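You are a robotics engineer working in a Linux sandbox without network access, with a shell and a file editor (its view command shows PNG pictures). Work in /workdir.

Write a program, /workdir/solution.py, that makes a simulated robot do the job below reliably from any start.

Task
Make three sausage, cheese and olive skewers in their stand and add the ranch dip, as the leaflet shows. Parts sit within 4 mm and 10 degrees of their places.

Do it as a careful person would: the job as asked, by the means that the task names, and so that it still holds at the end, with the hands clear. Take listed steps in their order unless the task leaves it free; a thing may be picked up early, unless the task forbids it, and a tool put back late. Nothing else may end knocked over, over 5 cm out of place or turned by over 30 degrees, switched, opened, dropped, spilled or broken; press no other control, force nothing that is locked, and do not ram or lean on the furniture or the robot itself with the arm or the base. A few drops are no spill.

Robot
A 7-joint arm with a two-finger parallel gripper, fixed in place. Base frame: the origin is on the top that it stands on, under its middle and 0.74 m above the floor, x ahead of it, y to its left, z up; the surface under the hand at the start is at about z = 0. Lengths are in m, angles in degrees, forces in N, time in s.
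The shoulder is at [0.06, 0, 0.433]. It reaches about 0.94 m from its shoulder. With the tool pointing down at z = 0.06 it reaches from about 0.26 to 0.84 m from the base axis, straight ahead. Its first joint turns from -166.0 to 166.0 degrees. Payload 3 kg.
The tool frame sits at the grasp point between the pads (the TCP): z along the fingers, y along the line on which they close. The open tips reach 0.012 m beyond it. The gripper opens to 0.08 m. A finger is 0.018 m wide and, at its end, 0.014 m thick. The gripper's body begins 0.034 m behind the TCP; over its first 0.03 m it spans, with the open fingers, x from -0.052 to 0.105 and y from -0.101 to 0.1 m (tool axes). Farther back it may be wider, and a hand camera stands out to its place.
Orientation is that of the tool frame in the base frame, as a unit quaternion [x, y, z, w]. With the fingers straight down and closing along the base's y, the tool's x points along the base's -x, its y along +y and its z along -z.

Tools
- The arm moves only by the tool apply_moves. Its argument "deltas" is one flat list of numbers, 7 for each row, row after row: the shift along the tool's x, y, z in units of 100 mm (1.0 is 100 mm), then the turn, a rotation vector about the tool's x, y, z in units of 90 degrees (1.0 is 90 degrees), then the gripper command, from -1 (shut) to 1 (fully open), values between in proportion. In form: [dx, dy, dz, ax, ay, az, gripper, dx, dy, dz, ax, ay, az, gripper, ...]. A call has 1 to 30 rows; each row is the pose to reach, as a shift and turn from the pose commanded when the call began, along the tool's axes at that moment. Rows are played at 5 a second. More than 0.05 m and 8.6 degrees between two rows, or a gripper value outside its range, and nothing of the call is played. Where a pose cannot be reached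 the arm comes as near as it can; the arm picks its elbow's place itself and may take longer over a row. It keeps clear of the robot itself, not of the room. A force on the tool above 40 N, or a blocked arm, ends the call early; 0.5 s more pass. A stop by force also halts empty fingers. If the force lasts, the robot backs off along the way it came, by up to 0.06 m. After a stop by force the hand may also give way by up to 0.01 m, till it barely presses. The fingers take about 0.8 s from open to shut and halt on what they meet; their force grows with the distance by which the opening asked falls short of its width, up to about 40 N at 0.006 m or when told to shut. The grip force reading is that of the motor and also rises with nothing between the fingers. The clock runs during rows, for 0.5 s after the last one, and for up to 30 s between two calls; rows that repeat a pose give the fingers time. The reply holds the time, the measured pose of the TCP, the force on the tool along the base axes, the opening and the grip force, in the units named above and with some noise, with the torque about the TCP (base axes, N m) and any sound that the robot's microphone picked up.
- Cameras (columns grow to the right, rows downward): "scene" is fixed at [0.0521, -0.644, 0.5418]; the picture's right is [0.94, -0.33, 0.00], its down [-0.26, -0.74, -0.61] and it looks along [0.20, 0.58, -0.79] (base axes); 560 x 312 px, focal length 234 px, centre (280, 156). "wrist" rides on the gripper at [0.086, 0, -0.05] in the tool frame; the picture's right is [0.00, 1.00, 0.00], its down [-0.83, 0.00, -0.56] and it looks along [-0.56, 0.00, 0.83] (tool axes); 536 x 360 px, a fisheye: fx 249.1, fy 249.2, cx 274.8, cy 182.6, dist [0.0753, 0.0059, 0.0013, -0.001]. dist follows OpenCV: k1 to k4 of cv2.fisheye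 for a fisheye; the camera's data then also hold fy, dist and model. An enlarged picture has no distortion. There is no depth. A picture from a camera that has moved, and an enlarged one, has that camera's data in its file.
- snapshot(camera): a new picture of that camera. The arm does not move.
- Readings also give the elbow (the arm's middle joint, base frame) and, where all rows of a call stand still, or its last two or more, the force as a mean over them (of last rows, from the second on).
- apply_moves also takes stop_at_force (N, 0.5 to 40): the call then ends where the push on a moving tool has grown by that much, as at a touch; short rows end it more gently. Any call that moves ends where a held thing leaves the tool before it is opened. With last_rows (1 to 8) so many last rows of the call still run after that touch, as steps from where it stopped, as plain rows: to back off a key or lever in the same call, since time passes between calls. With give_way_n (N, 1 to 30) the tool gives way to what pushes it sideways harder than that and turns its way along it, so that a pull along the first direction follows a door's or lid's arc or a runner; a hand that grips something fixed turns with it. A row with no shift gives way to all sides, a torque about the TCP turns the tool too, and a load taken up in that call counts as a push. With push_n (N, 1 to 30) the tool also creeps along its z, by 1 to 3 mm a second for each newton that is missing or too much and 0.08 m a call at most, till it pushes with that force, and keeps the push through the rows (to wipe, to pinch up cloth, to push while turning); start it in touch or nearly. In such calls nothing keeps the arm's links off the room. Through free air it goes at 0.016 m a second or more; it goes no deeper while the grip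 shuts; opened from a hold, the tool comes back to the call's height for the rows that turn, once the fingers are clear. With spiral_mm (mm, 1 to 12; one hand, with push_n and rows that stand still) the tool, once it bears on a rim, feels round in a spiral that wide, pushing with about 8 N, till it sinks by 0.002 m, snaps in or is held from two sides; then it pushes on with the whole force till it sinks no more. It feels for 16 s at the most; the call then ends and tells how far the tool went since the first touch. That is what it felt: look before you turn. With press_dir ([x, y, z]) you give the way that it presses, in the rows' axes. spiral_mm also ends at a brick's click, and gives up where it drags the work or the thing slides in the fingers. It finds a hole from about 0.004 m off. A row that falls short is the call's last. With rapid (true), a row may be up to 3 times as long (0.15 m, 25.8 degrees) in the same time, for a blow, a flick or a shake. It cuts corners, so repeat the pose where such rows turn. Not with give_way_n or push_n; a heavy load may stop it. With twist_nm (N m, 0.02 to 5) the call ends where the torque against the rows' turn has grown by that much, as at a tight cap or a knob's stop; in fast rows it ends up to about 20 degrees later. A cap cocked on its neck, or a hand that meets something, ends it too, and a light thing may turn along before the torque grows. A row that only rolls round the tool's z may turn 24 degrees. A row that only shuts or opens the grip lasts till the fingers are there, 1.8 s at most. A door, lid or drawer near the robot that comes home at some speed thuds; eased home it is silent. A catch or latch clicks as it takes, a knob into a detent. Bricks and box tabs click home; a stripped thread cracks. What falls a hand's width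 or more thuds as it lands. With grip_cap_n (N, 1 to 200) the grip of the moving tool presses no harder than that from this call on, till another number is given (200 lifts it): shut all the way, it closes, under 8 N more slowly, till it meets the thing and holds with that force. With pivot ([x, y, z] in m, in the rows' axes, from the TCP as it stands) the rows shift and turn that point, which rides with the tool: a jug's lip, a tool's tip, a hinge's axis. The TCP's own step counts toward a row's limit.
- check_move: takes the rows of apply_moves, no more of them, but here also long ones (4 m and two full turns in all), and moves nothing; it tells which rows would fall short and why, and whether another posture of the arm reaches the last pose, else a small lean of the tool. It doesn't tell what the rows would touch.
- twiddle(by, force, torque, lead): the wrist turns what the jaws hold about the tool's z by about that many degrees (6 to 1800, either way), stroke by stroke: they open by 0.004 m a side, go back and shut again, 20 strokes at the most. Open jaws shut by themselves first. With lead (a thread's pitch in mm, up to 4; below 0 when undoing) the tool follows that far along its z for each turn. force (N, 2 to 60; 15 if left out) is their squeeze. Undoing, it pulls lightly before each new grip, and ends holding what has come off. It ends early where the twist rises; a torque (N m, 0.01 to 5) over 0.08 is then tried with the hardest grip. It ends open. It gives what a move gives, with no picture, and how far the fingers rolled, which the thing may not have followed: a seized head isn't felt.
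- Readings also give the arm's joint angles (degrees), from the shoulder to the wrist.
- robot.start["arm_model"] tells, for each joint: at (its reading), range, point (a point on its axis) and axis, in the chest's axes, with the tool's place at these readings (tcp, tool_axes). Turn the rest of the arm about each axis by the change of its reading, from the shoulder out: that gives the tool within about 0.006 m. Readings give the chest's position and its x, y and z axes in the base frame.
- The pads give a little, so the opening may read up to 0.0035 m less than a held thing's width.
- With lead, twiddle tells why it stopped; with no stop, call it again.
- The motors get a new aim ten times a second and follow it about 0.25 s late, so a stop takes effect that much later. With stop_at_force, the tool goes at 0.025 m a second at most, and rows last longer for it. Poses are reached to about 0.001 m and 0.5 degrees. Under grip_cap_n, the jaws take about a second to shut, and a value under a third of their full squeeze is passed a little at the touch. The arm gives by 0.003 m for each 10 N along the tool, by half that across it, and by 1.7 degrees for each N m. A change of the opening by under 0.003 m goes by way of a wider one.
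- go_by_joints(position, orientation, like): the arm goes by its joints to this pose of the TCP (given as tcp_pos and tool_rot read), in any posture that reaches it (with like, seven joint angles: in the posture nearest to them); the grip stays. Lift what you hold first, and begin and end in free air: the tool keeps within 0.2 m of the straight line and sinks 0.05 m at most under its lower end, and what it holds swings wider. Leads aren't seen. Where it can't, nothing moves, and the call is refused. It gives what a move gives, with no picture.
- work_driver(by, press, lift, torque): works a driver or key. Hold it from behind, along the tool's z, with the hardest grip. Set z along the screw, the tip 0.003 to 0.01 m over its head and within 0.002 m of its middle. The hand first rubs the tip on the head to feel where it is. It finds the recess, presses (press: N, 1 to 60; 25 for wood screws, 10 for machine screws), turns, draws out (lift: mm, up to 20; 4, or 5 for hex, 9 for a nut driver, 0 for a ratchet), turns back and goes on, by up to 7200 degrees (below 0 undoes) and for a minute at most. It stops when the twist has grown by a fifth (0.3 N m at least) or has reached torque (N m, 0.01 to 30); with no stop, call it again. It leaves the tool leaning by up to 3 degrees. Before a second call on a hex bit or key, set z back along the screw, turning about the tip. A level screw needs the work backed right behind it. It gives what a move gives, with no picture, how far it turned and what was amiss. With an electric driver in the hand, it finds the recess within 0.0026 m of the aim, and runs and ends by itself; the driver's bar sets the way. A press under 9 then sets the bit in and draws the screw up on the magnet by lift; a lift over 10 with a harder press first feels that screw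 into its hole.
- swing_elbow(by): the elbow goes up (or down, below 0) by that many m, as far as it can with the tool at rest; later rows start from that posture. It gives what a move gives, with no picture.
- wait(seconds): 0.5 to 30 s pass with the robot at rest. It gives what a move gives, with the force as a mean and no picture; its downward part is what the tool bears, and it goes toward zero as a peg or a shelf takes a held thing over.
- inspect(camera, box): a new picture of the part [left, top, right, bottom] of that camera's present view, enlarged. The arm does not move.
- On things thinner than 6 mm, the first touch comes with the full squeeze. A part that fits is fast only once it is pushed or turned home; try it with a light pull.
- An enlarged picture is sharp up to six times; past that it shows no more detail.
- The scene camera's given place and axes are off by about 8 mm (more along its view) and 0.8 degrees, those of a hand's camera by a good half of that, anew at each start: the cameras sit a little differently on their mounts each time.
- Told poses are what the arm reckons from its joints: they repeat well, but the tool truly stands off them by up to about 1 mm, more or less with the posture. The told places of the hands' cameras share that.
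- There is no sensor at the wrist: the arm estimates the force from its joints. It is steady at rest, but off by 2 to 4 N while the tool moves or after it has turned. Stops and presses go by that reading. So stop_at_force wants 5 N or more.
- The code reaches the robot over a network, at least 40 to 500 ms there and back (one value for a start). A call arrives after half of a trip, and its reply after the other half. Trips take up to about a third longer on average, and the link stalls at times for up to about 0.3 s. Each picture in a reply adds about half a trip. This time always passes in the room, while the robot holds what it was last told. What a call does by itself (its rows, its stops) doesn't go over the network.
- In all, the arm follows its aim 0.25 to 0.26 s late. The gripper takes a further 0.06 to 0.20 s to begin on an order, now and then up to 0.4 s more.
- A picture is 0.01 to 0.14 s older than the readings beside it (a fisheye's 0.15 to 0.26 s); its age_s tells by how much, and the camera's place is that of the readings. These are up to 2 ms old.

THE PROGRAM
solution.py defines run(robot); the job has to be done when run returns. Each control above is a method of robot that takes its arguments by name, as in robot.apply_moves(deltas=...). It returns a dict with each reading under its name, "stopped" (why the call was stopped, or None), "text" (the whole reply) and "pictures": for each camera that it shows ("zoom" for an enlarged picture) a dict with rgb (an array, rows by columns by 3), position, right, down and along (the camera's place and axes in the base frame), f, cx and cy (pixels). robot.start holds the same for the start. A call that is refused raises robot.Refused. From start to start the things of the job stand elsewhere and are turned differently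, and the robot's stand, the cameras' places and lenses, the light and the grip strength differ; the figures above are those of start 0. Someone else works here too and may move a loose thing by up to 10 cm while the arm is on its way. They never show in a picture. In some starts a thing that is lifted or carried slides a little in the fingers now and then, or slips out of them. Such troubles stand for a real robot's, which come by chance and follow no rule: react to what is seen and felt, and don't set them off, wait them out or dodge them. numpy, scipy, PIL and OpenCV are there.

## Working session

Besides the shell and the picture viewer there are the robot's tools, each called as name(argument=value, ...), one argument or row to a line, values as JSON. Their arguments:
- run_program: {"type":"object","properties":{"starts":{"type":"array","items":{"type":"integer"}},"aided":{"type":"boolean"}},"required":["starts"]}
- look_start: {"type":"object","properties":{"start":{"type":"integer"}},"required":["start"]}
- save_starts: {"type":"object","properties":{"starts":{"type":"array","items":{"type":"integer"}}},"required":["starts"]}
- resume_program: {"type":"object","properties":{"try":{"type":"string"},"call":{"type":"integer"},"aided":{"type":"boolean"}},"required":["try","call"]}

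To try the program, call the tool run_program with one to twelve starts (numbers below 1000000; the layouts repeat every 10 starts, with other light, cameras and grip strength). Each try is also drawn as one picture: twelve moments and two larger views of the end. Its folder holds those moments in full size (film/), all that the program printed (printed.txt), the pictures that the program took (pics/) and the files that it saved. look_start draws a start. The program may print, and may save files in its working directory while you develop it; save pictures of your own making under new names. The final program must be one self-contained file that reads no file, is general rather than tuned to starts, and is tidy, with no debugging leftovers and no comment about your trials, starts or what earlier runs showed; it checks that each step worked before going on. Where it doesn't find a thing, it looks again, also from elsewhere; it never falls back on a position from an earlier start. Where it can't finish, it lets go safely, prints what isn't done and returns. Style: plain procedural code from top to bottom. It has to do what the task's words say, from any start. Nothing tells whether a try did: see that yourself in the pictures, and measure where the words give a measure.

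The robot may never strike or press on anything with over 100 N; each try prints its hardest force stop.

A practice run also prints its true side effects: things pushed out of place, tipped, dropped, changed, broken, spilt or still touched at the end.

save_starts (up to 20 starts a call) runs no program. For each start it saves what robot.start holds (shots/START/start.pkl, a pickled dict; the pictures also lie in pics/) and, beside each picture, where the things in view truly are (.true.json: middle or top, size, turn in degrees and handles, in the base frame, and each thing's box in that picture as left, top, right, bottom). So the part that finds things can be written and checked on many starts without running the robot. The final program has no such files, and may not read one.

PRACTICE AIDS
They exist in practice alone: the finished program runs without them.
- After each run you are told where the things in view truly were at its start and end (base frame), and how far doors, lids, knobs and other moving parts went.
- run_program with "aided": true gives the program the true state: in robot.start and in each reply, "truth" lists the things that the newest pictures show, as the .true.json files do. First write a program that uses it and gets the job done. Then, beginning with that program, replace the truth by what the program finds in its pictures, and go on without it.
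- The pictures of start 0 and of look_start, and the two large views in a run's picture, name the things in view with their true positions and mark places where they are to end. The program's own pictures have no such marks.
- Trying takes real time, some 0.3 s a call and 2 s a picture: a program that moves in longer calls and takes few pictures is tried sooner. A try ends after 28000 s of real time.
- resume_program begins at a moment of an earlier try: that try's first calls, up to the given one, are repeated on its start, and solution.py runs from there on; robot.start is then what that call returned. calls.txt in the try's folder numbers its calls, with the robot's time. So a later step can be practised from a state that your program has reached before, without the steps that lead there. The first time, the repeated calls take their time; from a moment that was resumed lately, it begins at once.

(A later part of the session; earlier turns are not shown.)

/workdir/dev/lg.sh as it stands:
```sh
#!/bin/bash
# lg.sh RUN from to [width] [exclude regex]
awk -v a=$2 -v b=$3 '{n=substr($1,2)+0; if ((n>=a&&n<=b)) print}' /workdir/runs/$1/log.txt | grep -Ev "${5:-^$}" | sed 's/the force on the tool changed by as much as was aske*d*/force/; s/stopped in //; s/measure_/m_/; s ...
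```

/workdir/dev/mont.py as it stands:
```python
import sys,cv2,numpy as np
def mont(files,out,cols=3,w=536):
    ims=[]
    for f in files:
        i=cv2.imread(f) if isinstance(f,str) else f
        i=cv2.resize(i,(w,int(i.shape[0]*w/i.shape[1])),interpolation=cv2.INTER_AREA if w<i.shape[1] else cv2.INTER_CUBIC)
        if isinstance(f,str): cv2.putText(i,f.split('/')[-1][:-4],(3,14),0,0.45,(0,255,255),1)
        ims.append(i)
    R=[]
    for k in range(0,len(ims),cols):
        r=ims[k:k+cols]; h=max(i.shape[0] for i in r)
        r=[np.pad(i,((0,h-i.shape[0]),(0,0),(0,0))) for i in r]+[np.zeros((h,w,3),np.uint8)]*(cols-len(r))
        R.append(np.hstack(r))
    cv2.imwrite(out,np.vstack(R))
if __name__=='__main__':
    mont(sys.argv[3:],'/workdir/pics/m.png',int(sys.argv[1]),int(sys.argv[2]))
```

```bash
cd /workdir && dev/lg.sh 017_start0 53 58 150; dev/lg.sh 017_start9 49 215 140 'm_block|measure_block|fit_pick|settle|things|measure_fallen ends|opening' | cut -c1-135; python3 dev/ov.py 017_start0 4 400 39 62 73 26 44
```

```text
53 BY JOINTS [-61. 25. 9. 138. 16. 14. -81.] [-60.6, 24.8, 9.1, 138.1, 15.7, 14.5, -80.5] [ 0.371 -0.387 0.142]
56 fit#26 fit_pick tip s=0.28 at [ 0.365 -0.3924 0.0602] d=0.1 t 6.4 err [-22. 1.6 28.2] tilt 90
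50 INJECTED DROP pick [ 0.03 -0.465 0.141]
51 PRINT Trouble: the pick left the fingers.
52 BY JOINTS [-93. 22. -1. 142. -1. 16. -45.] [-91.8, 21.9, -1.6, 142.2, 0.0, 16.1, -46.5] [ 0.031 -0.465 0.141]
72 SPOT FALLEN [ 0.097 -0.448 0.019] 0.87
72 fit#30 m_fallen pick s=0.60 at [ 0.0986 -0.4465 0.0179] d=2.4 t 68.4 err [-0.4 0.5 -1.1] tilt 70
78 fit#31 m_fallen pick s=0.57 at [ 0.0986 -0.4467 0.0183] d=0.5 t 68.7 err [-0.4 0.3 -0.7] tilt 70
78 fit#34 m_fallen pick s=0.52 at [ 0.0985 -0.4468 0.0183] d=0.4 t 68.8 err [-0.5 0.2 -0.7] tilt 70
78 FALLEN GRASPS [ 0.099 -0.447 0.018] axis [-0.48 -0.8 0.36] 40 [[-120.86, 25.0, -0.045], [59.14, 0.0, -0.06]]
81 fit#35 m_again pick s=0.47 at [ 0.0985 -0.4467 0.0184] d=0.1 t 68.9 err [-0.5 0.3 -0.6] tilt 70
81 fit#36 m_again pick s=0.38 at [ 0.0985 -0.4467 0.0184] d=0.1 t 68.9 err [-0.5 0.3 -0.6] tilt 70
86 fit#43 m_held ends hand s=0.27 at [-0.006 -0.0001 0.0022] d=0.1 t 54.2 err [ 0.7 1.9 -9.1] tilt 70
86 TOOK pick [-84.191, 0.439, 0.059, -36.756, 25.194, 0.063] [-91.9, 37.6, 4.2, 128.0, 18.0, 37.3, 16.3] 0.0025
89 OVER [-0.085 0. ] [-94.465, 0.464, 0.107, 77.531, -29.024, -0.729] [-157.4, 46.3, 45.6, 141.5, -17.4, 9.4, -86.3]
92 PRINT Trouble: the pick could not be made out in the fingers.
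94 BY JOINTS [-121. 23. 22. 140. 56. 25. -137.] [-118.9, 23.2, 20.2, 139.6, 57.0, 25.2, -137.3] [ 0.024 -0.463 0.147]
97 OVER [-0.085 0. ] [-94.616, 0.464, 0.106, 77.791, -29.027, -0.758] [-119.4, 30.6, 20.8, 136.6, 60.2, 21.3, -142.8]
100 PRINT Trouble: the pick could not be made out in the fingers.
104 OVER [-0.085 0. ] [-94.588, 0.464, 0.106, 77.764, -28.848, -0.307] [-118.4, 30.4, 19.9, 136.5, 59.6, 21.8, -141.8]
107 PRINT Trouble: the pick could not be made out in the fingers.
113 LET GO pick [-0.0169 -0.2737 0.0267] tcp z 0.0318
114 SET DOWN [-106.718, 0.289, 0.098, -44.529, 32.644, -0.148]
115 BY JOINTS [-121. 22. 7. 153. 29. 35. 9.] [-117.8, 22.1, 4.4, 152.9, 30.6, 36.0, 8.2] [-0.023 -0.277 0.098]
127 SPOT FALLEN [-0.024 -0.369 0.028] 0.86
127 fit#68 m_fallen pick s=0.25 at [-0.0241 -0.3698 0.0279] d=1.2 t 24.0 err [-11.1 -97.8 2.9] tilt 62
135 fit#69 m_fallen pick s=0.18 at [-0.0244 -0.3699 0.0278] d=0.4 t 23.6 err [-11.4 -97.9 2.8] tilt 62
135 fit#72 m_fallen pick s=0.03 at [-0.0243 -0.3689 0.0298] d=0.1 t 156.2 err [-11.3 -96.9 4.8] tilt 62
147 SPOT FALLEN [ 0.148 -0.312 0.031] 0.67
147 fit#73 m_fallen pick s=0.24 at [ 0.1467 -0.3146 0.0316] d=2.8 t 152.4 err [ -6.3 -6.6 -26.4] tilt 2
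155 fit#74 m_fallen pick s=0.17 at [ 0.1466 -0.3148 0.0317] d=0.2 t 152.4 err [ -6.4 -6.8 -26.3] tilt 2
155 fit#77 m_fallen pick s=0.04 at [ 0.147 -0.3142 0.0338] d=0.0 t 27.5 err [ -6. -6.2 -24.2] tilt 2
169 SPOT FALLEN [-0.053 -0.013 0.038] 0.98
169 fit#78 m_fallen pick s=0.22 at [-0.0484 -0.0135 0.0398] d=5.0 t 150.7 err [-35.4 258.5 14.8] tilt 62
169 PRINT Trouble: there is no place to look from.
170 BY JOINTS [-157. 7. -0. 161. -1. 27. -181.] [-153.3, 7.6, -3.6, 160.5, 0.3, 27.0, -181.0] [-0.23 -0.121 0.154]
174 GRASPS pick [ 0.153 -0.308 0.057] 40 [[285.006, 10.0, 0.0], [285.006, 0.0, 0.0]]
177 fit#84 m_again tip s=0.59 at [ 0.1525 -0.3083 0.0575] d=0.1 t 2.2 err [-0.5 -0.3 -0.5] tilt 2
182 fit#91 m_held ends hand s=0.51 at [-0.0058 -0.0001 0.034 ] d=0.1 t 0.5 err [-0.6 -0.4 -1.4] tilt 0
182 TOOK pick [-73.026, 0.321, 0.136, -2.06, 9.801, 0.138] [-74.9, 11.2, 1.7, 162.0, 0.2, 16.7, 1.5] 0.0028
185 OVER [-0.085 0. ] [-93.669, 0.466, 0.142, 46.941, 10.548, -0.182] [-86.5, 23.0, -5.8, 137.4, -11.8, 27.5, -34.4]
188 fit#100 m_held ends hand s=0.52 at [-0.006 -0.0002 0.0341] d=0.1 t 0.4 err [-0.2 -0.5 -1.1] tilt 1
192 LET GO pick [ 0.0303 -0.4647 0.0598] tcp z 0.0934
198 GRASPS pick [ 0.143 -0.27 0.057] 40 [[284.938, 10.0, 0.0], [299.938, 10.0, 0.0]]
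201 fit#108 m_again tip s=0.58 at [ 0.1421 -0.2694 0.0575] d=0.8 t 2.1 err [-0.9 0.6 -0.5] tilt 2
206 fit#115 m_held ends hand s=0.50 at [-0.0051 -0.0001 0.0331] d=0.1 t 0.1 err [-0.7 -0.4 -1.1] tilt 1
206 TOOK pick [-72.678, 0.282, 0.136, -2.138, 9.917, -0.07] [-73.6, 8.4, 1.0, 168.5, 1.1, 13.0, 1.1] 0.0028
209 INJECTED DROP pick [ 0.046 -0.389 0.141]
210 PRINT Trouble: the pick left the fingers.
```

```bash
cd /workdir && ls && wc -l src/*.py dev/*.py && cat src/a_head.py src/b_shapes.py
```

```text
dev
pics
runs
shots
solution.py
src
start0
   177 src/a_head.py
    81 src/b_shapes.py
   300 src/c_vision.py
   254 src/d_motion.py
   371 src/e_look.py
   475 src/f_task.py
     6 dev/build.py
    20 dev/cls.py
    26 dev/e1.py
    33 dev/e2.py
    24 dev/e3.py
    18 dev/e4.py
    18 dev/e5.py
     9 dev/ed.py
    24 dev/emu.py
    97 dev/hooks.py
    43 dev/lib0.py
    43 dev/meas.py
    16 dev/mont.py
    31 dev/ov.py
    15 dev/scene.py
  1457 dev/sol_012.py
  1552 dev/sol_015.py
    20 dev/sv.py
    36 dev/t1.py
    53 dev/t10.py
    13 dev/t11.py
    16 dev/t12.py
    25 dev/t2.py
    22 dev/t3.py
    25 dev/t4.py
    16 dev/t5.py
    12 dev/t6.py
    11 dev/t7.py
    11 dev/t8.py
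    28 dev/t9.py
    19 dev/x_dropdata.py
    22 dev/x_inject.py
     1 dev/x_picks.py
    36 dev/x_posture.py
  5456 total
"""Make three sausage, cheese and olive skewers in their stand and add the ranch dip.

The hand camera surveys the table and is calibrated on the stand. Then, in the leaflet's order,
the picks go into the sockets, the sausage, cheese and olives go onto the picks and the pot goes
into the recess. Every thing is measured where it lies, again in the fingers and again in its place.

Lengths are in metres and angles in degrees. A pose is a pair (position, 3 x 3 axes).
"""
from itertools import islice, product
from types import SimpleNamespace

import cv2
import numpy as np
from scipy import ndimage
from scipy.optimize import least_squares
from scipy.spatial.distance import cdist
from scipy.spatial.transform import Rotation

UP = np.array([0.0, 0.0, 1.0])
SHOULDER = np.array([0.06, 0.0, 0.433])
ROBOT_BASE = [((-0.19, -0.14, 0.078), (0.152, 0.20, 0.10)), ((-0.10, -0.10, 0.0), (0.135, 0.10, 0.45))]
HAND = [((-0.022, -0.102, -0.10), (0.022, 0.102, -0.0344)), ((-0.053, -0.017, -0.085), (-0.02, 0.017, -0.044)),
        ((0.083, -0.014, -0.08), (0.098, 0.014, -0.046)), ((0.072, -0.014, -0.083), (0.108, 0.014, -0.056)),
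        ((0.02, -0.014, -0.10), (0.09, 0.014, -0.07)), ((-0.068, -0.092, -0.14), (0.046, 0.046, -0.095)),
        ((-0.05, -0.05, -0.27), (0.05, 0.05, -0.14))]
GENTLE_GRIP, FULL_GRIP = 15, 200
TOUCH_FORCE = 6
WRIST_FLIP = 85
PICK_TILTS = (-48, 42)
PECKS = [(0, 0), (0, 0), (0, 0.001), (0, -0.001), (0.001, 0), (-0.001, 0), (0, 0.002), (0, -0.002)]

SIZE = {"stand": (0.24, 0.08, 0.03), "rest": (0.12, 0.04, 0.025), "pick": (0.0035, 0.0035, 0.105),
        "sausage": (0.03, 0.03, 0.016), "cheese": (0.02, 0.02, 0.02), "olive": (0.021, 0.021, 0.024),
        "pot": (0.05, 0.05, 0.04)}
FOOD = ("sausage", "cheese", "olive")
ORDER = ("pick",) + FOOD + ("pot",)
SOCKETS = (-0.085, -0.03, 0.025)
SOCKET_DEPTH = 0.022
RECESS, RECESS_RADIUS, RECESS_DEPTH = 0.083, 0.024, 0.022
REST_HOLES = (-0.04, 0.0, 0.04)
REST_DEPTH = 0.02
LEAN_LENGTH = 0.063
PLATE_HEIGHT = 0.007
CLUTTER_HEIGHT = 0.055
LEAFLET_LEAN = np.radians(63)

CELL = 0.0025
MAP_HALF = 0.92

arm = SimpleNamespace()
world = SimpleNamespace()


class Trouble(Exception):
    """A step did not work; the text says why."""


# ---------------------------------------------------------------- geometry

def unit(v):
    return v / (np.linalg.norm(v, axis=-1, keepdims=True) + 1e-12)


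def turn(vector):
    return Rotation.from_rotvec(np.asarray(vector, float), degrees=True).as_matrix()


def turn_onto(a, b):
    """The smallest turn that takes direction a to direction b."""
    axis = np.cross(a, b)
    return turn(unit(axis) * np.degrees(np.arctan2(np.linalg.norm(axis), a @ b)))


def angle_between(a, b):
    return np.degrees(np.arccos(np.clip(unit(a) @ unit(b), -1, 1)))


def wrap(angle, middle=0.0, period=360.0):
    return (angle - middle + period / 2) % period - period / 2 + middle


def heading(v):
    return np.degrees(np.arctan2(v[1], v[0]))


def level(angle):
    return np.array([np.cos(np.radians(angle)), np.sin(np.radians(angle)), 0.0])


def apart(a, b):
    return np.hypot(a[0] - b[0], a[1] - b[1])


def chain(a, b):
    return a[0] + a[1] @ b[0], a[1] @ b[1]


def undo(a):
    return -a[1].T @ a[0], a[1].T


def carry(pose, points):
    return np.asarray(points, float) @ pose[1].T + pose[0]


def shifted(pose, by):
    return pose[0] + by, pose[1]


def upright(position, yaw=0.0):
    return np.array(position, float), turn(UP * yaw)


def backed(pose, by):
    """The pose moved back along its own z."""
    return pose[0] - by * pose[1][:, 2], pose[1]


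def turn_vector(a, b):
    """The turn from pose a to pose b, about a's axes."""
    return Rotation.from_matrix(a[1].T @ b[1]).as_rotvec(degrees=True)


def between(a, b, share):
    return a[0] + share * (b[0] - a[0]), a[1] @ turn(share * turn_vector(a, b))


def tool_axes(yaw, tilt=0.0, roll=0.0):
    """Fingers down and the camera looking along yaw; a positive tilt raises the camera's side."""
    return Rotation.from_euler("ZXY", [yaw, roll, tilt + 180], degrees=True).as_matrix()


def to_polar(pose):
    """Azimuth, radius and height about the shoulder's axis, then yaw against the azimuth, tilt and roll."""
    yaw, roll, tilt = Rotation.from_matrix(pose[1]).as_euler("ZXY", degrees=True)
    azimuth = heading(pose[0] - SHOULDER)
    return np.array([azimuth, apart(pose[0], SHOULDER), pose[0][2], wrap(yaw - azimuth, 45), wrap(tilt - 180), roll])


def from_polar(polar):
    azimuth, radius, z, yaw, tilt, roll = polar
    return np.r_[SHOULDER[:2], z] + radius * level(azimuth), tool_axes(azimuth + yaw, tilt, roll)


def box_corners(low, high):
    return np.array([[x, y, z] for x in (low[0], high[0]) for y in (low[1], high[1]) for z in (low[2], high[2])])


def box_skin(low, high, spacing):
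    """Points on the faces of a box."""
    lines = [np.linspace(a, b, int(np.ceil((b - a) / spacing)) + 1) for a, b in zip(low, high)]
    points = np.stack(np.meshgrid(*lines), -1).reshape(-1, 3)
    return points[(np.isclose(points, low) | np.isclose(points, high)).any(1)]


def box_distances(points, boxes):
    """For each box, the distance to the nearest of the points; below zero where one is inside."""
    low, high = np.array(boxes, np.float32).transpose(1, 2, 0)[..., None]
    points = np.ascontiguousarray(points.T, np.float32)[:, None]
    out = np.maximum(low - points, points - high)
    deepest, outside = out.max(0).min(1, initial=1.0), np.sqrt((np.maximum(out, 0) ** 2).sum(0).min(1, initial=1.0))
    return np.where(deepest < 0, deepest, outside)


def finger_boxes(gap):
    boxes = []
    for inner, outer, top, bottom, half in ((0, 0.014, -0.006, 0.0115, 0.009), (0.007, 0.019, -0.014, -0.006, 0.01),
                                            (0.010, 0.0245, -0.034, -0.014, 0.0105)):
        boxes.append(((-half, gap / 2 + inner, top), (half, gap / 2 + outer, bottom)))
        boxes.append(((-half, -gap / 2 - outer, top), (half, -gap / 2 - inner, bottom)))
    return boxes


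def finger_tips(opening):
    return np.vstack([box_corners(*box) for box in finger_boxes(opening)[:2]])


# ---------------------------------------------------------------- shapes
# A shape is a table of edge samples: point, tangent, the two faces' normals, sharpness and weight.
# A negative weight marks where no edge should be.

def samples(points, tangents, face_a, face_b, sharp):
    columns = [np.broadcast_to(np.asarray(v, float), points.shape) for v in (points, tangents, face_a, face_b)]
    return np.column_stack(columns + [np.full(len(points), float(sharp)), np.ones(len(points))])


def circle(count):
    a = np.arange(count) * 2 * np.pi / count
    return np.c_[np.cos(a), np.sin(a), 0 * a], np.c_[-np.sin(a), np.cos(a), 0 * a]


def rim(centre, radius, normal=UP, count=24):
    out, along = circle(count)
    return samples(np.asarray(centre) + radius * out, along, normal, normal, True)


def revolved(profile, spacing, count=48):
    """A convex body of revolution from its (radius, z) corners, listed upward."""
    out, along = circle(count)
    profile = np.array(profile, float)
    slopes = unit(np.diff(profile, axis=0))
    normals = [np.array([0.0, -1.0])] + [np.array([dz, -dr]) for dr, dz in slopes] + [np.array([0.0, 1.0])]
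    parts = []
    for k, (radius, z) in enumerate(profile):
        below, above = normals[k], normals[k + 1]
        parts.append(samples(radius * out + z * UP, along, below[0] * out + below[1] * UP,
                             above[0] * out + above[1] * UP, below @ above < 0.75))
    for k, (dr, dz) in enumerate(slopes):
        steps = int(np.ceil(np.linalg.norm(profile[k + 1] - profile[k]) / spacing))
        sides = [dz * (out + side * np.pi / count * along) - dr * UP for side in (-1, 1)]
        for share in (np.arange(steps) + 0.5) / steps:
            radius, z = profile[k] + share * (profile[k + 1] - profile[k])
            parts.append(samples(radius * out + z * UP, dr * out + dz * UP, sides[0], sides[1], False))
    return np.vstack(parts)


def block(size, spacing, rounding=0.0):
    inner, eye, parts = np.array(size) / 2 - rounding, np.eye(3), []
    for k in range(3):
        steps = int(np.ceil(size[k] / spacing))
        line = np.outer((np.arange(steps) + 0.5) / steps - 0.5, eye[k] * 2 * inner[k])
        for a, b in [(i * eye[k - 1], j * eye[k - 2]) for i in (-1, 1) for j in (-1, 1)]:
            for arc in ((0, 15, 30), (30, 45, 60), (60, 75, 90)) if rounding else ((0, 45, 90),):
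                face_a, out, face_b = (level(angle) @ [a, b, UP] for angle in arc)
                parts.append(samples(line + (a + b) * inner + rounding * out, eye[k], face_a, face_b, arc[1] == 45))
    return np.vstack(parts)


def hole_rims(kind, radius):
    return [rim(side * UP * SIZE[kind][2] / 2, radius, side * UP) for side in (-1, 1)]


def make_shapes():
    sockets = [rim((x, 0, 0.015), radius, count=20) for x in SOCKETS for radius in (0.005, 0.0021)]
    olive = [(0.0068, -0.012), (0.0094, -0.007), (0.0104, 0.0), (0.0094, 0.007), (0.0068, 0.012)]
    pot, out = [(0.0212, -0.02), (0.0246, 0.0192), (0.0243, 0.0199), (0.0236, 0.0202)], circle(48)[0]
    pick = revolved([(0.00175, -0.0525), (0.00175, 0.0425), (0.0006, 0.0525)], 0.001, 32)
    beyond = revolved([(0.00175, -0.0645), (0.00175, 0.0645)], 0.001, 32)
    beyond = beyond[(beyond[:, 12] == 0) & (abs(beyond[:, 2]) > 0.053)] * np.r_[np.ones(13), -0.7]
    return {
        "stand": np.vstack([block(SIZE["stand"], 0.005), rim((RECESS, 0, 0.015), RECESS_RADIUS, count=40)] + sockets),
        "socket": np.vstack([rim((0, 0, 0), 0.005, count=40), rim((0, 0, 0), 0.0021, count=40)]),
        "recess": rim((0, 0, 0), RECESS_RADIUS, count=80),
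        "rest": block(SIZE["rest"], 0.004),
        "pick": pick,
        "tip": pick[pick[:, 2] > 0.008],
        "ends": np.vstack([pick[abs(pick[:, 2]) > 0.038], beyond]),
        "hole": rim((0, 0, 0), 0.00245, count=40),
        "sausage": np.vstack([revolved([(0.015, -0.008), (0.015, 0.008)], 0.002)] + hole_rims("sausage", 0.0035)),
        "cheese": np.vstack([block(SIZE["cheese"], 0.002, 0.0006)] + hole_rims("cheese", 0.00245)),
        "olive": np.vstack([revolved(olive, 0.0015)] + hole_rims("olive", 0.0035)),
        "pot": np.vstack([revolved(pot, 0.002), rim(UP * 0.019, 0.0227, 0.3 * UP + out, 48), rim(UP * 0.0133, 0.0221, 0.3 * UP - out, 48)]),
    }


SHAPES = make_shapes()
```

View /workdir/pics/m.png

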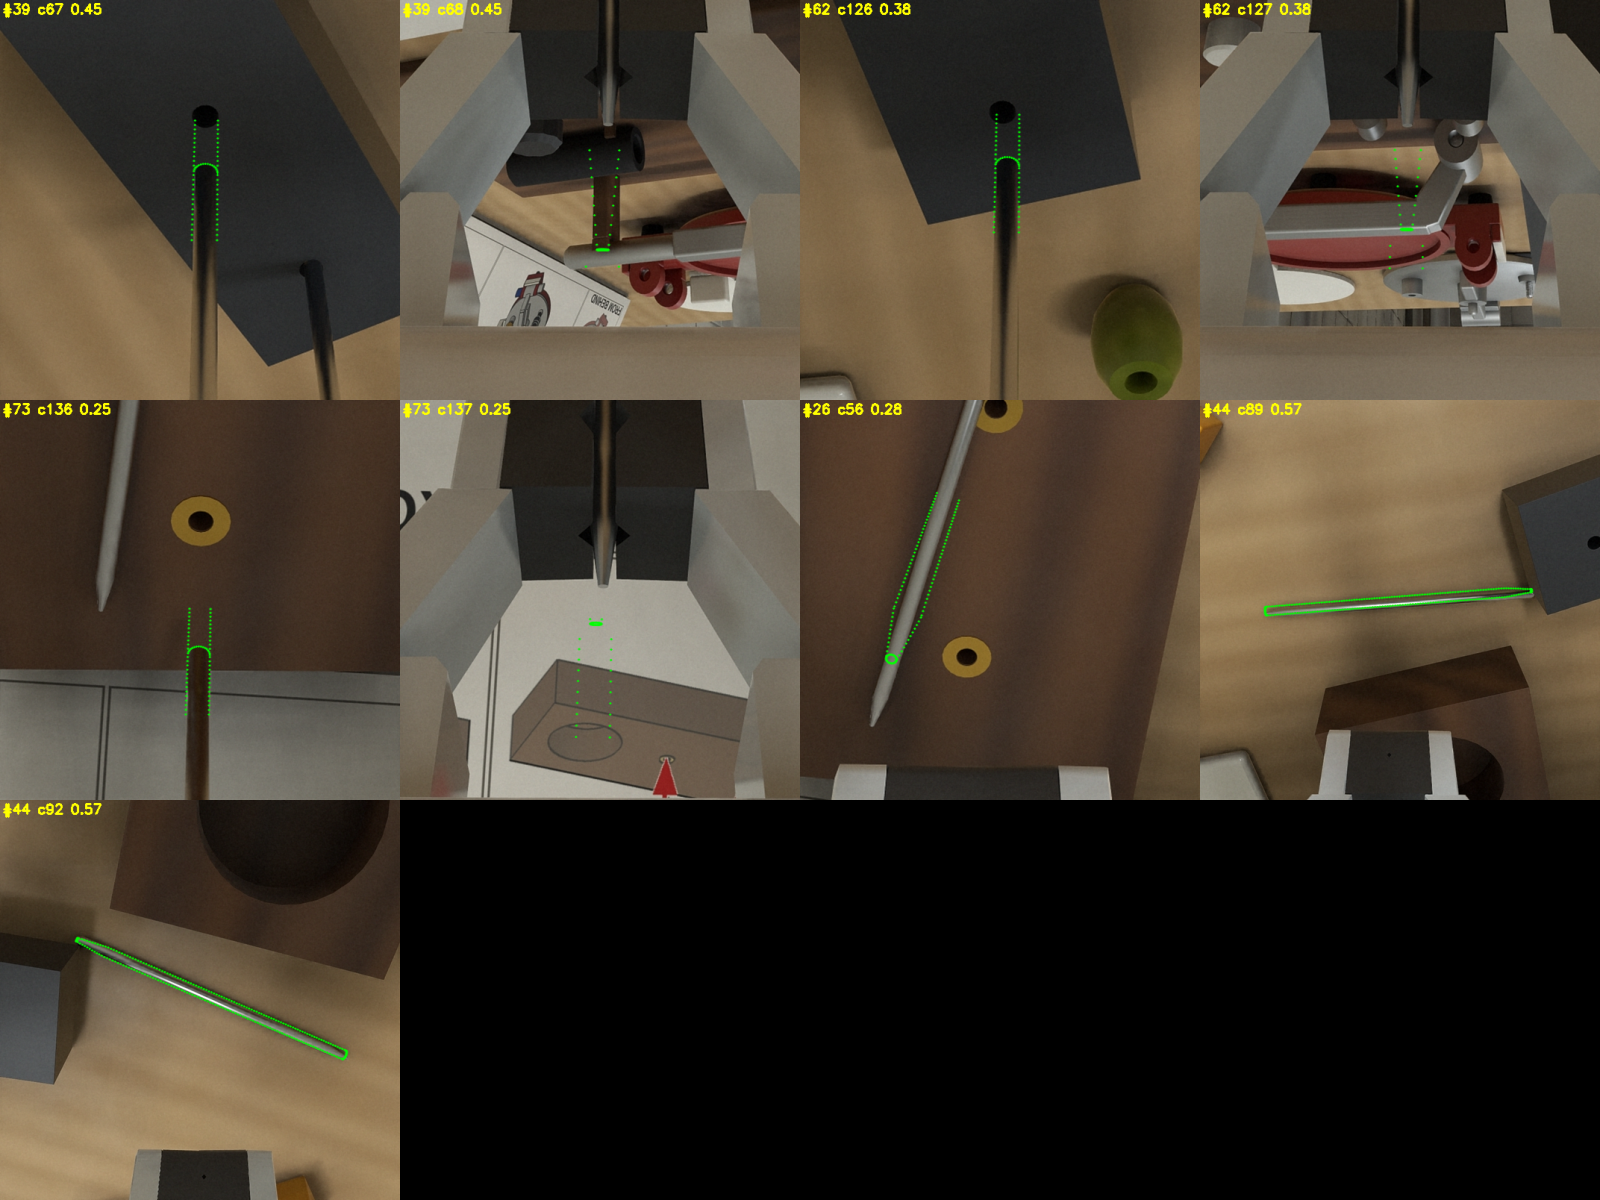

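```bash
cd /workdir && cat src/c_vision.py
```

```text
# ---------------------------------------------------------------- pictures
# A view is a picture of the hand camera with the tool's pose and opening at that moment.

def camera_pose(view):
    return chain(view["tool"], arm.mount)


def project(view, points, camera=None):
    """Pixels of points given in the base frame, or in the frame in which the camera's pose is given."""
    position, axes = camera_pose(view) if camera is None else camera
    x, y, z = np.moveaxis((np.asarray(points, float) - position) @ axes, -1, 0)
    if "dist" in view:
        off = np.hypot(x, y) + 1e-9
        angle = np.minimum(np.arctan2(off, z), 1.6)
        scale = angle * np.polyval(list(view["dist"][::-1]) + [1.0], angle ** 2) / off
    else:
        scale = 1 / np.maximum(z, 1e-3)
    return np.stack([view["cx"] + view["f"] * x * scale, view["cy"] + view.get("fy", view["f"]) * y * scale], -1)


def lookup(image, pixels):
    pixels = pixels.astype(np.float32)
    return cv2.remap(image, pixels[..., 0], pixels[..., 1], cv2.INTER_LINEAR, borderValue=0)


def blank_out(image, pixels):
    cv2.fillConvexPoly(image, cv2.convexHull(np.clip(pixels, -3000, 3000).astype(np.int32)), 0)


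def free_pixels(view):
    """1 where the picture shows the room, 0 where it shows the hand or nothing."""
    if "free" not in view:
        free = np.ones(view["rgb"].shape[:2], np.float32)
        for low, high in finger_boxes(view["gap"]) + [((0, -0.1, -0.06), HAND[0][1])]:
            blank_out(free, project(view, box_corners(np.array(low) - arm.slack, np.array(high) + arm.slack), arm.mount))
        if "dist" in view:
            rows, columns = np.indices(free.shape)
            free[(rows > 0.92 * len(free)) | (np.hypot(columns - view["cx"], rows - view["cy"]) > 1.08 * view["f"])] = 0
        view["free"] = free
    return view["free"]


def log_colours(view):
    """Per pixel: log red/green, log green/blue and log green."""
    smooth = cv2.GaussianBlur(view["rgb"].astype(np.float32), (0, 0), 0.7 if "dist" in view else 1.5)
    r, g, b = cv2.split(np.log(smooth + 4))
    return np.dstack([r - g, g - b, g])


def table_colour(views):
    pixels = np.vstack([log_colours(view)[free_pixels(view) > 0] for view in views])
    a, b, light = pixels.T
    wood = pixels[(a > 0.05) & (a < 0.45) & (b > 0.18) & (b < 0.7) & (light > np.median(light) - 0.35)]
    return np.median(wood, axis=0)


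def colour_mask(view, kind):
    """1 where a pixel has the colour of that kind of thing, judged against the table's colour."""
    if "tones" not in view:
        view["tones"] = (log_colours(view) - world.table_colour).astype(np.float32)
    a, b, light = cv2.split(view["tones"])
    rules = {
        "table": lambda: (abs(a) < 0.075) & (b > -0.11) & (b < 0.16) & (light > -0.55),
        "paper": lambda: (a + b < -0.22) & (light > -0.6),
        "stand": lambda: (light < -0.28) & (a + b > -0.33) & (a - b > 0.02),
        "rest": lambda: (a + b < -0.3) & (light < 0.05),
        "sausage": lambda: (a - b > 0.24) & (a > 0.1) & ((light > -0.5) | (a > 0.27)),
        "cheese": lambda: (b > 0.26) & (a > 0.03) & (b > a + 0.12),
        "olive": lambda: (a < -0.07) & (b > 0.05),
        "pot": lambda: (a + b < -0.42) & (light < 0.15),
        "dip": lambda: (a + b < -0.2) & (light > 0.05),
    }
    return rules[kind]().astype(np.float32)


def contrasts(view):
    """Per pixel: brightness, red against green and yellow against blue, with about the same grain in light and shade."""
    r, g, b = cv2.split(np.sqrt(view["rgb"].astype(np.float32) + 4))
    return cv2.GaussianBlur(np.dstack([(r + g + b) / 3, r - g, (r + g) / 2 - b]), (0, 0), 0.7 if "dist" in view else 1.3)


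def line_map(view):
    """How much each pixel stands out from both sides of a thin line through it (0 to 1)."""
    image = contrasts(view) * np.float32([1, 1, 1.5])
    grid, best = np.dstack(np.indices(image.shape[:2])[::-1]), 0
    for angle in range(0, 180, 15):
        along, across = level(angle)[:2], 3.5 * level(angle + 90)[:2]
        left, right = image - lookup(image, grid - across), image - lookup(image, grid + across)
        ridge = np.sqrt(np.maximum((left * right).sum(2), 0)) - 0.35 * np.linalg.norm(left - right, axis=2)
        best = np.maximum(best, np.median([lookup(ridge, grid + step * along) for step in range(-8, 9, 2)], axis=0))
    return np.tanh(best) * free_pixels(view)


def edge_maps(view, blur):
    """For 12 directions, how near each pixel is to an edge of that direction (0 to 1)."""
    if "edges" not in view:
        image = contrasts(view)
        gx, gy = cv2.Sobel(image, -1, 1, 0, scale=0.125), cv2.Sobel(image, -1, 0, 1, scale=0.125)
        xx, xy, yy = (gx * gx).sum(2), (gx * gy).sum(2), (gy * gy).sum(2)
        angle = 0.5 * np.arctan2(2 * xy, xx - yy)
        strength = np.sqrt(0.5 * (xx + yy + np.hypot(xx - yy, 2 * xy)))
        normal = np.dstack([np.cos(angle), np.sin(angle)])
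        grid = np.dstack(np.indices(strength.shape)[::-1])
        before, after = lookup(strength, grid - normal), lookup(strength, grid + normal)
        crest = (strength > before) & (strength >= after)
        crest[[0, 1, -2, -1]] = crest[:, [0, 1, -2, -1]] = False
        offset = (after - before)[crest] / (2 * (2 * strength - before - after)[crest] + 1e-9)
        x, y = (grid[crest] + offset[:, None] * normal[crest]).T
        weight = strength[crest] ** 3 / (strength[crest] ** 3 + max(0.05, 2.8 * np.median(strength)) ** 3)
        maps = np.zeros((12,) + strength.shape, np.float32)
        for k in range(12):
            share = weight * np.clip(1.9 - abs(wrap(np.degrees(angle[crest]) - 15 * k, period=180)) / 15, 0, 1)
            on = share > 0.02
            for dx in (0, 1):
                for dy in (0, 1):
                    col, row = x[on].astype(int) + dx, y[on].astype(int) + dy
                    np.add.at(maps[k], (row, col), share[on] * (1 - abs(col - x[on])) * (1 - abs(row - y[on])))
        view["edges"] = {0: maps}
    if blur not in view["edges"]:
        spread = [cv2.GaussianBlur(m, (0, 0), blur) for m in view["edges"][0]]
        view["edges"][blur] = np.tanh(np.vstack(spread) * blur * 3.0) * np.tile(free_pixels(view), (12, 1))
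    return view["edges"][blur]


def outline(shape, pose, view, camera):
    """The shape's edge samples that show in the view: their points, direction numbers and weights."""
    sight = carry(undo(pose), camera[0]) - shape[:, :3]
    front_a, front_b = (sight * shape[:, 6:9]).sum(1) > 0, (sight * shape[:, 9:12]).sum(1) > 0
    shown = shape[(front_a != front_b) | (front_a & (shape[:, 12] > 0))]
    pixels = project(view, carry(pose, shown[:, :3]), camera)
    step = project(view, carry(pose, shown[:, :3] + 1e-4 * shown[:, 3:6]), camera) - pixels
    direction = np.round(np.degrees(np.arctan2(step[:, 0], -step[:, 1])) / 15).astype(int) % 12
    seen = lookup(free_pixels(view), pixels[None])[0] > 0.5 if len(shown) else np.zeros(0, bool)
    return shown[seen, :3], direction[seen], shown[seen, 13]


def fit(shape, pose, views, shift, tilt=(0, 0, 0), pivot=(0, 0, 0), in_hand=False, rounds=12):
    """Move a shape until its outline lies on the views' edges; gives its pose and the share that does (0 to 1).

    shift and tilt are the doubts about the pose: along the frame's axes, and about the shape's own
    axes through pivot. With in_hand the pose is in the tool's frame.
    """
    doubt = np.r_[np.broadcast_to(shift, 3), tilt].astype(float)
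    free, pivot = doubt > 0, np.asarray(pivot, float)
    cameras = [arm.mount if in_hand else camera_pose(view) for view in views]

    def poses_of(changes):
        full = np.zeros((len(changes), 6))
        full[:, free] = changes * doubt[free]
        axes = pose[1] @ turn(full[:, 3:])
        return pose[0] + full[:, :3] + pose[1] @ pivot - axes @ pivot, axes

    def support(changes, blur=None):
        positions, axes = poses_of(changes)
        total, count = np.zeros(len(changes)), 0.0
        for view, camera in zip(views, cameras):
            points, direction, weight = outline(shape, (positions[0], axes[0]), view, camera)
            if len(points) < 4:
                continue
            pixels = project(view, points @ axes.transpose(0, 2, 1) + positions[:, None], camera)
            scatter = np.sqrt(np.median(((pixels - pixels[0]) ** 2).sum(2)))
            maps = edge_maps(view, blur or 2 ** int(np.clip(np.round(np.log2(scatter / 2.5 + 0.01)), 0, 3)))
            rows = len(maps) // 12
            pixels[..., 1] = np.clip(pixels[..., 1], 0, rows - 1) + direction * rows
            total += lookup(maps, pixels) @ weight
            count += weight[weight > 0].sum()
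        return total / max(count, 0.25 * len(shape) ** 0.8)

    best, spread = np.zeros(free.sum()), np.eye(free.sum())
    for _ in range(rounds if free.any() else 0):
        changes = np.vstack([best, best + world.random.standard_normal((80 + 60 * len(best), len(best))) @ np.linalg.cholesky(spread).T])
        merit = support(changes) - 0.004 * (changes ** 2).sum(1)
        top = changes[np.argsort(-merit)[:len(changes) // 12]]
        best = top[:len(top) // 2].mean(0)
        spread = 0.8 * (top - best).T @ (top - best) / len(top) + 0.2 * spread
    positions, axes = poses_of(best[None])
    return (positions[0], axes[0]), support(best[None], 1)[0]


# ---------------------------------------------------------------- finding things

def ground_grid(centre, half, z):
    line = np.arange(-half, half + CELL / 2, CELL)
    x, y = np.meshgrid(centre[0] + line, centre[1] + line, indexing="ij")
    return np.dstack([x, y, np.full_like(x, z)])


def from_above(view, grid, *kinds):
    """Where the view sees the grid's points, and its colour masks there."""
    pixels = project(view, grid)
    sight = grid - camera_pose(view)[0]
    seen = (lookup(free_pixels(view), pixels) > 0.9) & (np.hypot(sight[..., 0], sight[..., 1]) < -2.2 * sight[..., 2])
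    return [seen] + [lookup(colour_mask(view, kind), pixels) * seen for kind in kinds]


def stencil(inside, outer, yaw=None):
    """A kernel that averages between two outlines: circles of these radii, or rectangles of these half sizes."""
    x, y, _ = np.moveaxis(ground_grid((0, 0), np.ceil(np.linalg.norm(outer) / CELL) * CELL, 0), -1, 0)
    if yaw is None:
        mask = (np.hypot(x, y) >= inside) & (np.hypot(x, y) < outer)
    else:
        c, s, _ = level(yaw)
        u, v = abs(c * x + s * y), abs(c * y - s * x)
        mask = (u < outer[0]) & (v < outer[1]) & ((u >= inside[0]) | (v >= inside[1]))
    return (mask / mask.sum()).astype(np.float32)


def peaks(score, grid, floor, spacing):
    top = (score == ndimage.maximum_filter(score, int(spacing / CELL) | 1)) & (score > floor)
    found = []
    for i, j in sorted(zip(*np.nonzero(top)), key=lambda cell: -score[cell]):
        if all(apart(grid[i, j], grid[cell]) > spacing / 2 for cell in found):
            found.append((i, j))
    return found


def spot_round(kind, views, centre, half):
    """Likely places of a piece of food or the pot, best first, as (position, score)."""
    radius, height = SIZE[kind][0] / 2, SIZE[kind][2]
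    grid = ground_grid(centre, half, 0.038 if kind == "pot" else 0.015)
    scores = [np.zeros(grid.shape[:2], np.float32)]
    for view in views:
        if kind == "pot":
            _, blue, dip = from_above(view, grid, "pot", "dip")
            ring = cv2.filter2D(cv2.dilate(blue, np.ones((2, 2))), -1, stencil(0.021, 0.027))
            scores.append(np.minimum(2 * ring, cv2.filter2D(dip, -1, stencil(0, 0.019))) - 0.5 * cv2.filter2D(dip, -1, stencil(0.025, 0.029)))
        else:
            _, mask = from_above(view, grid, kind)
            scores.append(cv2.filter2D(mask, -1, stencil(0, radius)) - 1.5 * cv2.filter2D(mask, -1, stencil(radius + 0.006, radius + 0.012)))
    score = np.sort(scores, axis=0)[-min(len(views), 2):].mean(0)
    return [(np.r_[grid[cell][:2], height / 2], score[cell]) for cell in peaks(score, grid, 0.25, 3.2 * radius)
            if wall_distance(grid[cell]) > 0]


def spot_block(kind, views, centre, half):
    """The pose of the stand or the pick rest and how well its edges fit, or None."""
    grid = ground_grid(centre, half, SIZE[kind][2])
    layers = [from_above(view, grid, kind) for view in views]
    mask = (sum(layer[1] for layer in layers) / np.maximum(sum(layer[0] * 1.0 for layer in layers), 1)).astype(np.float32)
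    half_size, yaws = np.array(SIZE[kind][:2]) / 2, np.arange(0, 180, 5)
    scores = np.array([cv2.filter2D(mask, -1, stencil((0, 0), half_size, yaw))
                       - cv2.filter2D(mask, -1, stencil(half_size + 0.005, half_size + 0.025, yaw)) for yaw in yaws])
    tried = []
    for cell in [c for c in peaks(scores.max(0), grid, 0.3, 0.08) if wall_distance(grid[c]) > 0][:4]:
        position, yaw = np.r_[grid[cell][:2], SIZE[kind][2] / 2], yaws[scores[:, cell[0], cell[1]].argmax()]
        for view in sorted(views, key=lambda v: apart(camera_pose(v)[0], position))[:2]:
            for flip in (0, 180) if kind == "stand" else (0,):
                pose, merit = fit(SHAPES[kind], upright(position, yaw + flip), [view], (0.006, 0.006, arm.slack), (0, 0, 3), rounds=9)
                tried.append((merit + 0.5 * scores[:, cell[0], cell[1]].max(), merit, (np.r_[pose[0][:2], position[2]], pose[1])))
    return max(tried, key=lambda t: t[0])[:0:-1] if tried else None


def spot_fallen(views, centre, half):
    """The likeliest pose of a fallen pick, a straight row of points that most views show on thin lines, and its score."""
    lines = [line_map(view) for view in views]

    def score(points):
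        return np.sort([lookup(line, project(view, points)) for view, line in zip(views, lines)], axis=0)[-3:-1].mean(0)

    grid = np.vstack([ground_grid(centre, half, z) for z in np.arange(0.002, 0.07, 0.003)])
    order = np.argsort(-(score(grid) * (wall_distance(grid) > 0) * (wall_distance(grid, "low") > 0)).ravel())
    a, b = world.random.choice(grid.reshape(-1, 3)[order[:1500]], (2, 30000))
    middles, axes = (a + b) / 2, unit(b - a)
    merit = np.sqrt(score(middles[:, None] + axes[:, None] * np.linspace(-0.5, 0.5, 22)[:, None] * SIZE["pick"][2])).mean(1)
    merit *= (np.linalg.norm(b - a, axis=1) > 0.04) & (abs(axes[:, 2]) < 0.9)
    best = merit.argmax()
    return (middles[best], turn_onto(UP, axes[best])), merit[best]


def map_room(views):
    """Distance maps to what is on the table besides the job's things: tall (leaflets, walls), low and flat (plates)."""
    grid = ground_grid((0, 0), MAP_HALF, 0)
    seen, table, paper = np.sum([from_above(view, grid, "table", "paper") for view in views], axis=0)
    covered = (seen > 0) & (table < np.maximum(0.5, 0.3 * seen))
    white = (paper > 0.5 * seen) & (seen > 0)

    def grown(mask, by):
        return ndimage.distance_transform_edt(~mask) * CELL <= by if mask.any() else mask

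    def wider_than(mask, width):
        return grown(~grown(~mask, width / 2), 0.7 * width) & mask

    beyond = (seen == 0) & (np.hypot(grid[..., 0], grid[..., 1]) > 0.6)
    sheet = ~grown(~grown(white, 0.04), 0.04)
    open_table = grown(~grown(covered | (seen == 0), 0.004), 0.004)
    blots, _ = ndimage.label(open_table)
    open_table &= np.bincount(blots.ravel())[blots] * CELL ** 2 > 0.004
    tall = wider_than((sheet & ~open_table) | beyond, 0.13) & ~beyond
    low = wider_than(covered & ~white & ~tall, 0.125)
    flat = wider_than(~grown(~grown(white & covered, 0.012), 0.012) & ~tall, 0.055)
    world.maps = {name: ((ndimage.distance_transform_edt(~mask) - ndimage.distance_transform_edt(mask)) * CELL
                         if mask.any() else np.ones(mask.shape)) for name, mask in (("tall", tall), ("low", low), ("flat", flat))}


def wall_distance(points, name="tall"):
    """Level distance to the nearest thing of that map; below zero inside it."""
    cells = np.clip(np.round((np.asarray(points)[..., :2] + MAP_HALF) / CELL).astype(int), 0, len(world.maps[name]) - 1)
    return world.maps[name][cells[..., 0], cells[..., 1]]
```

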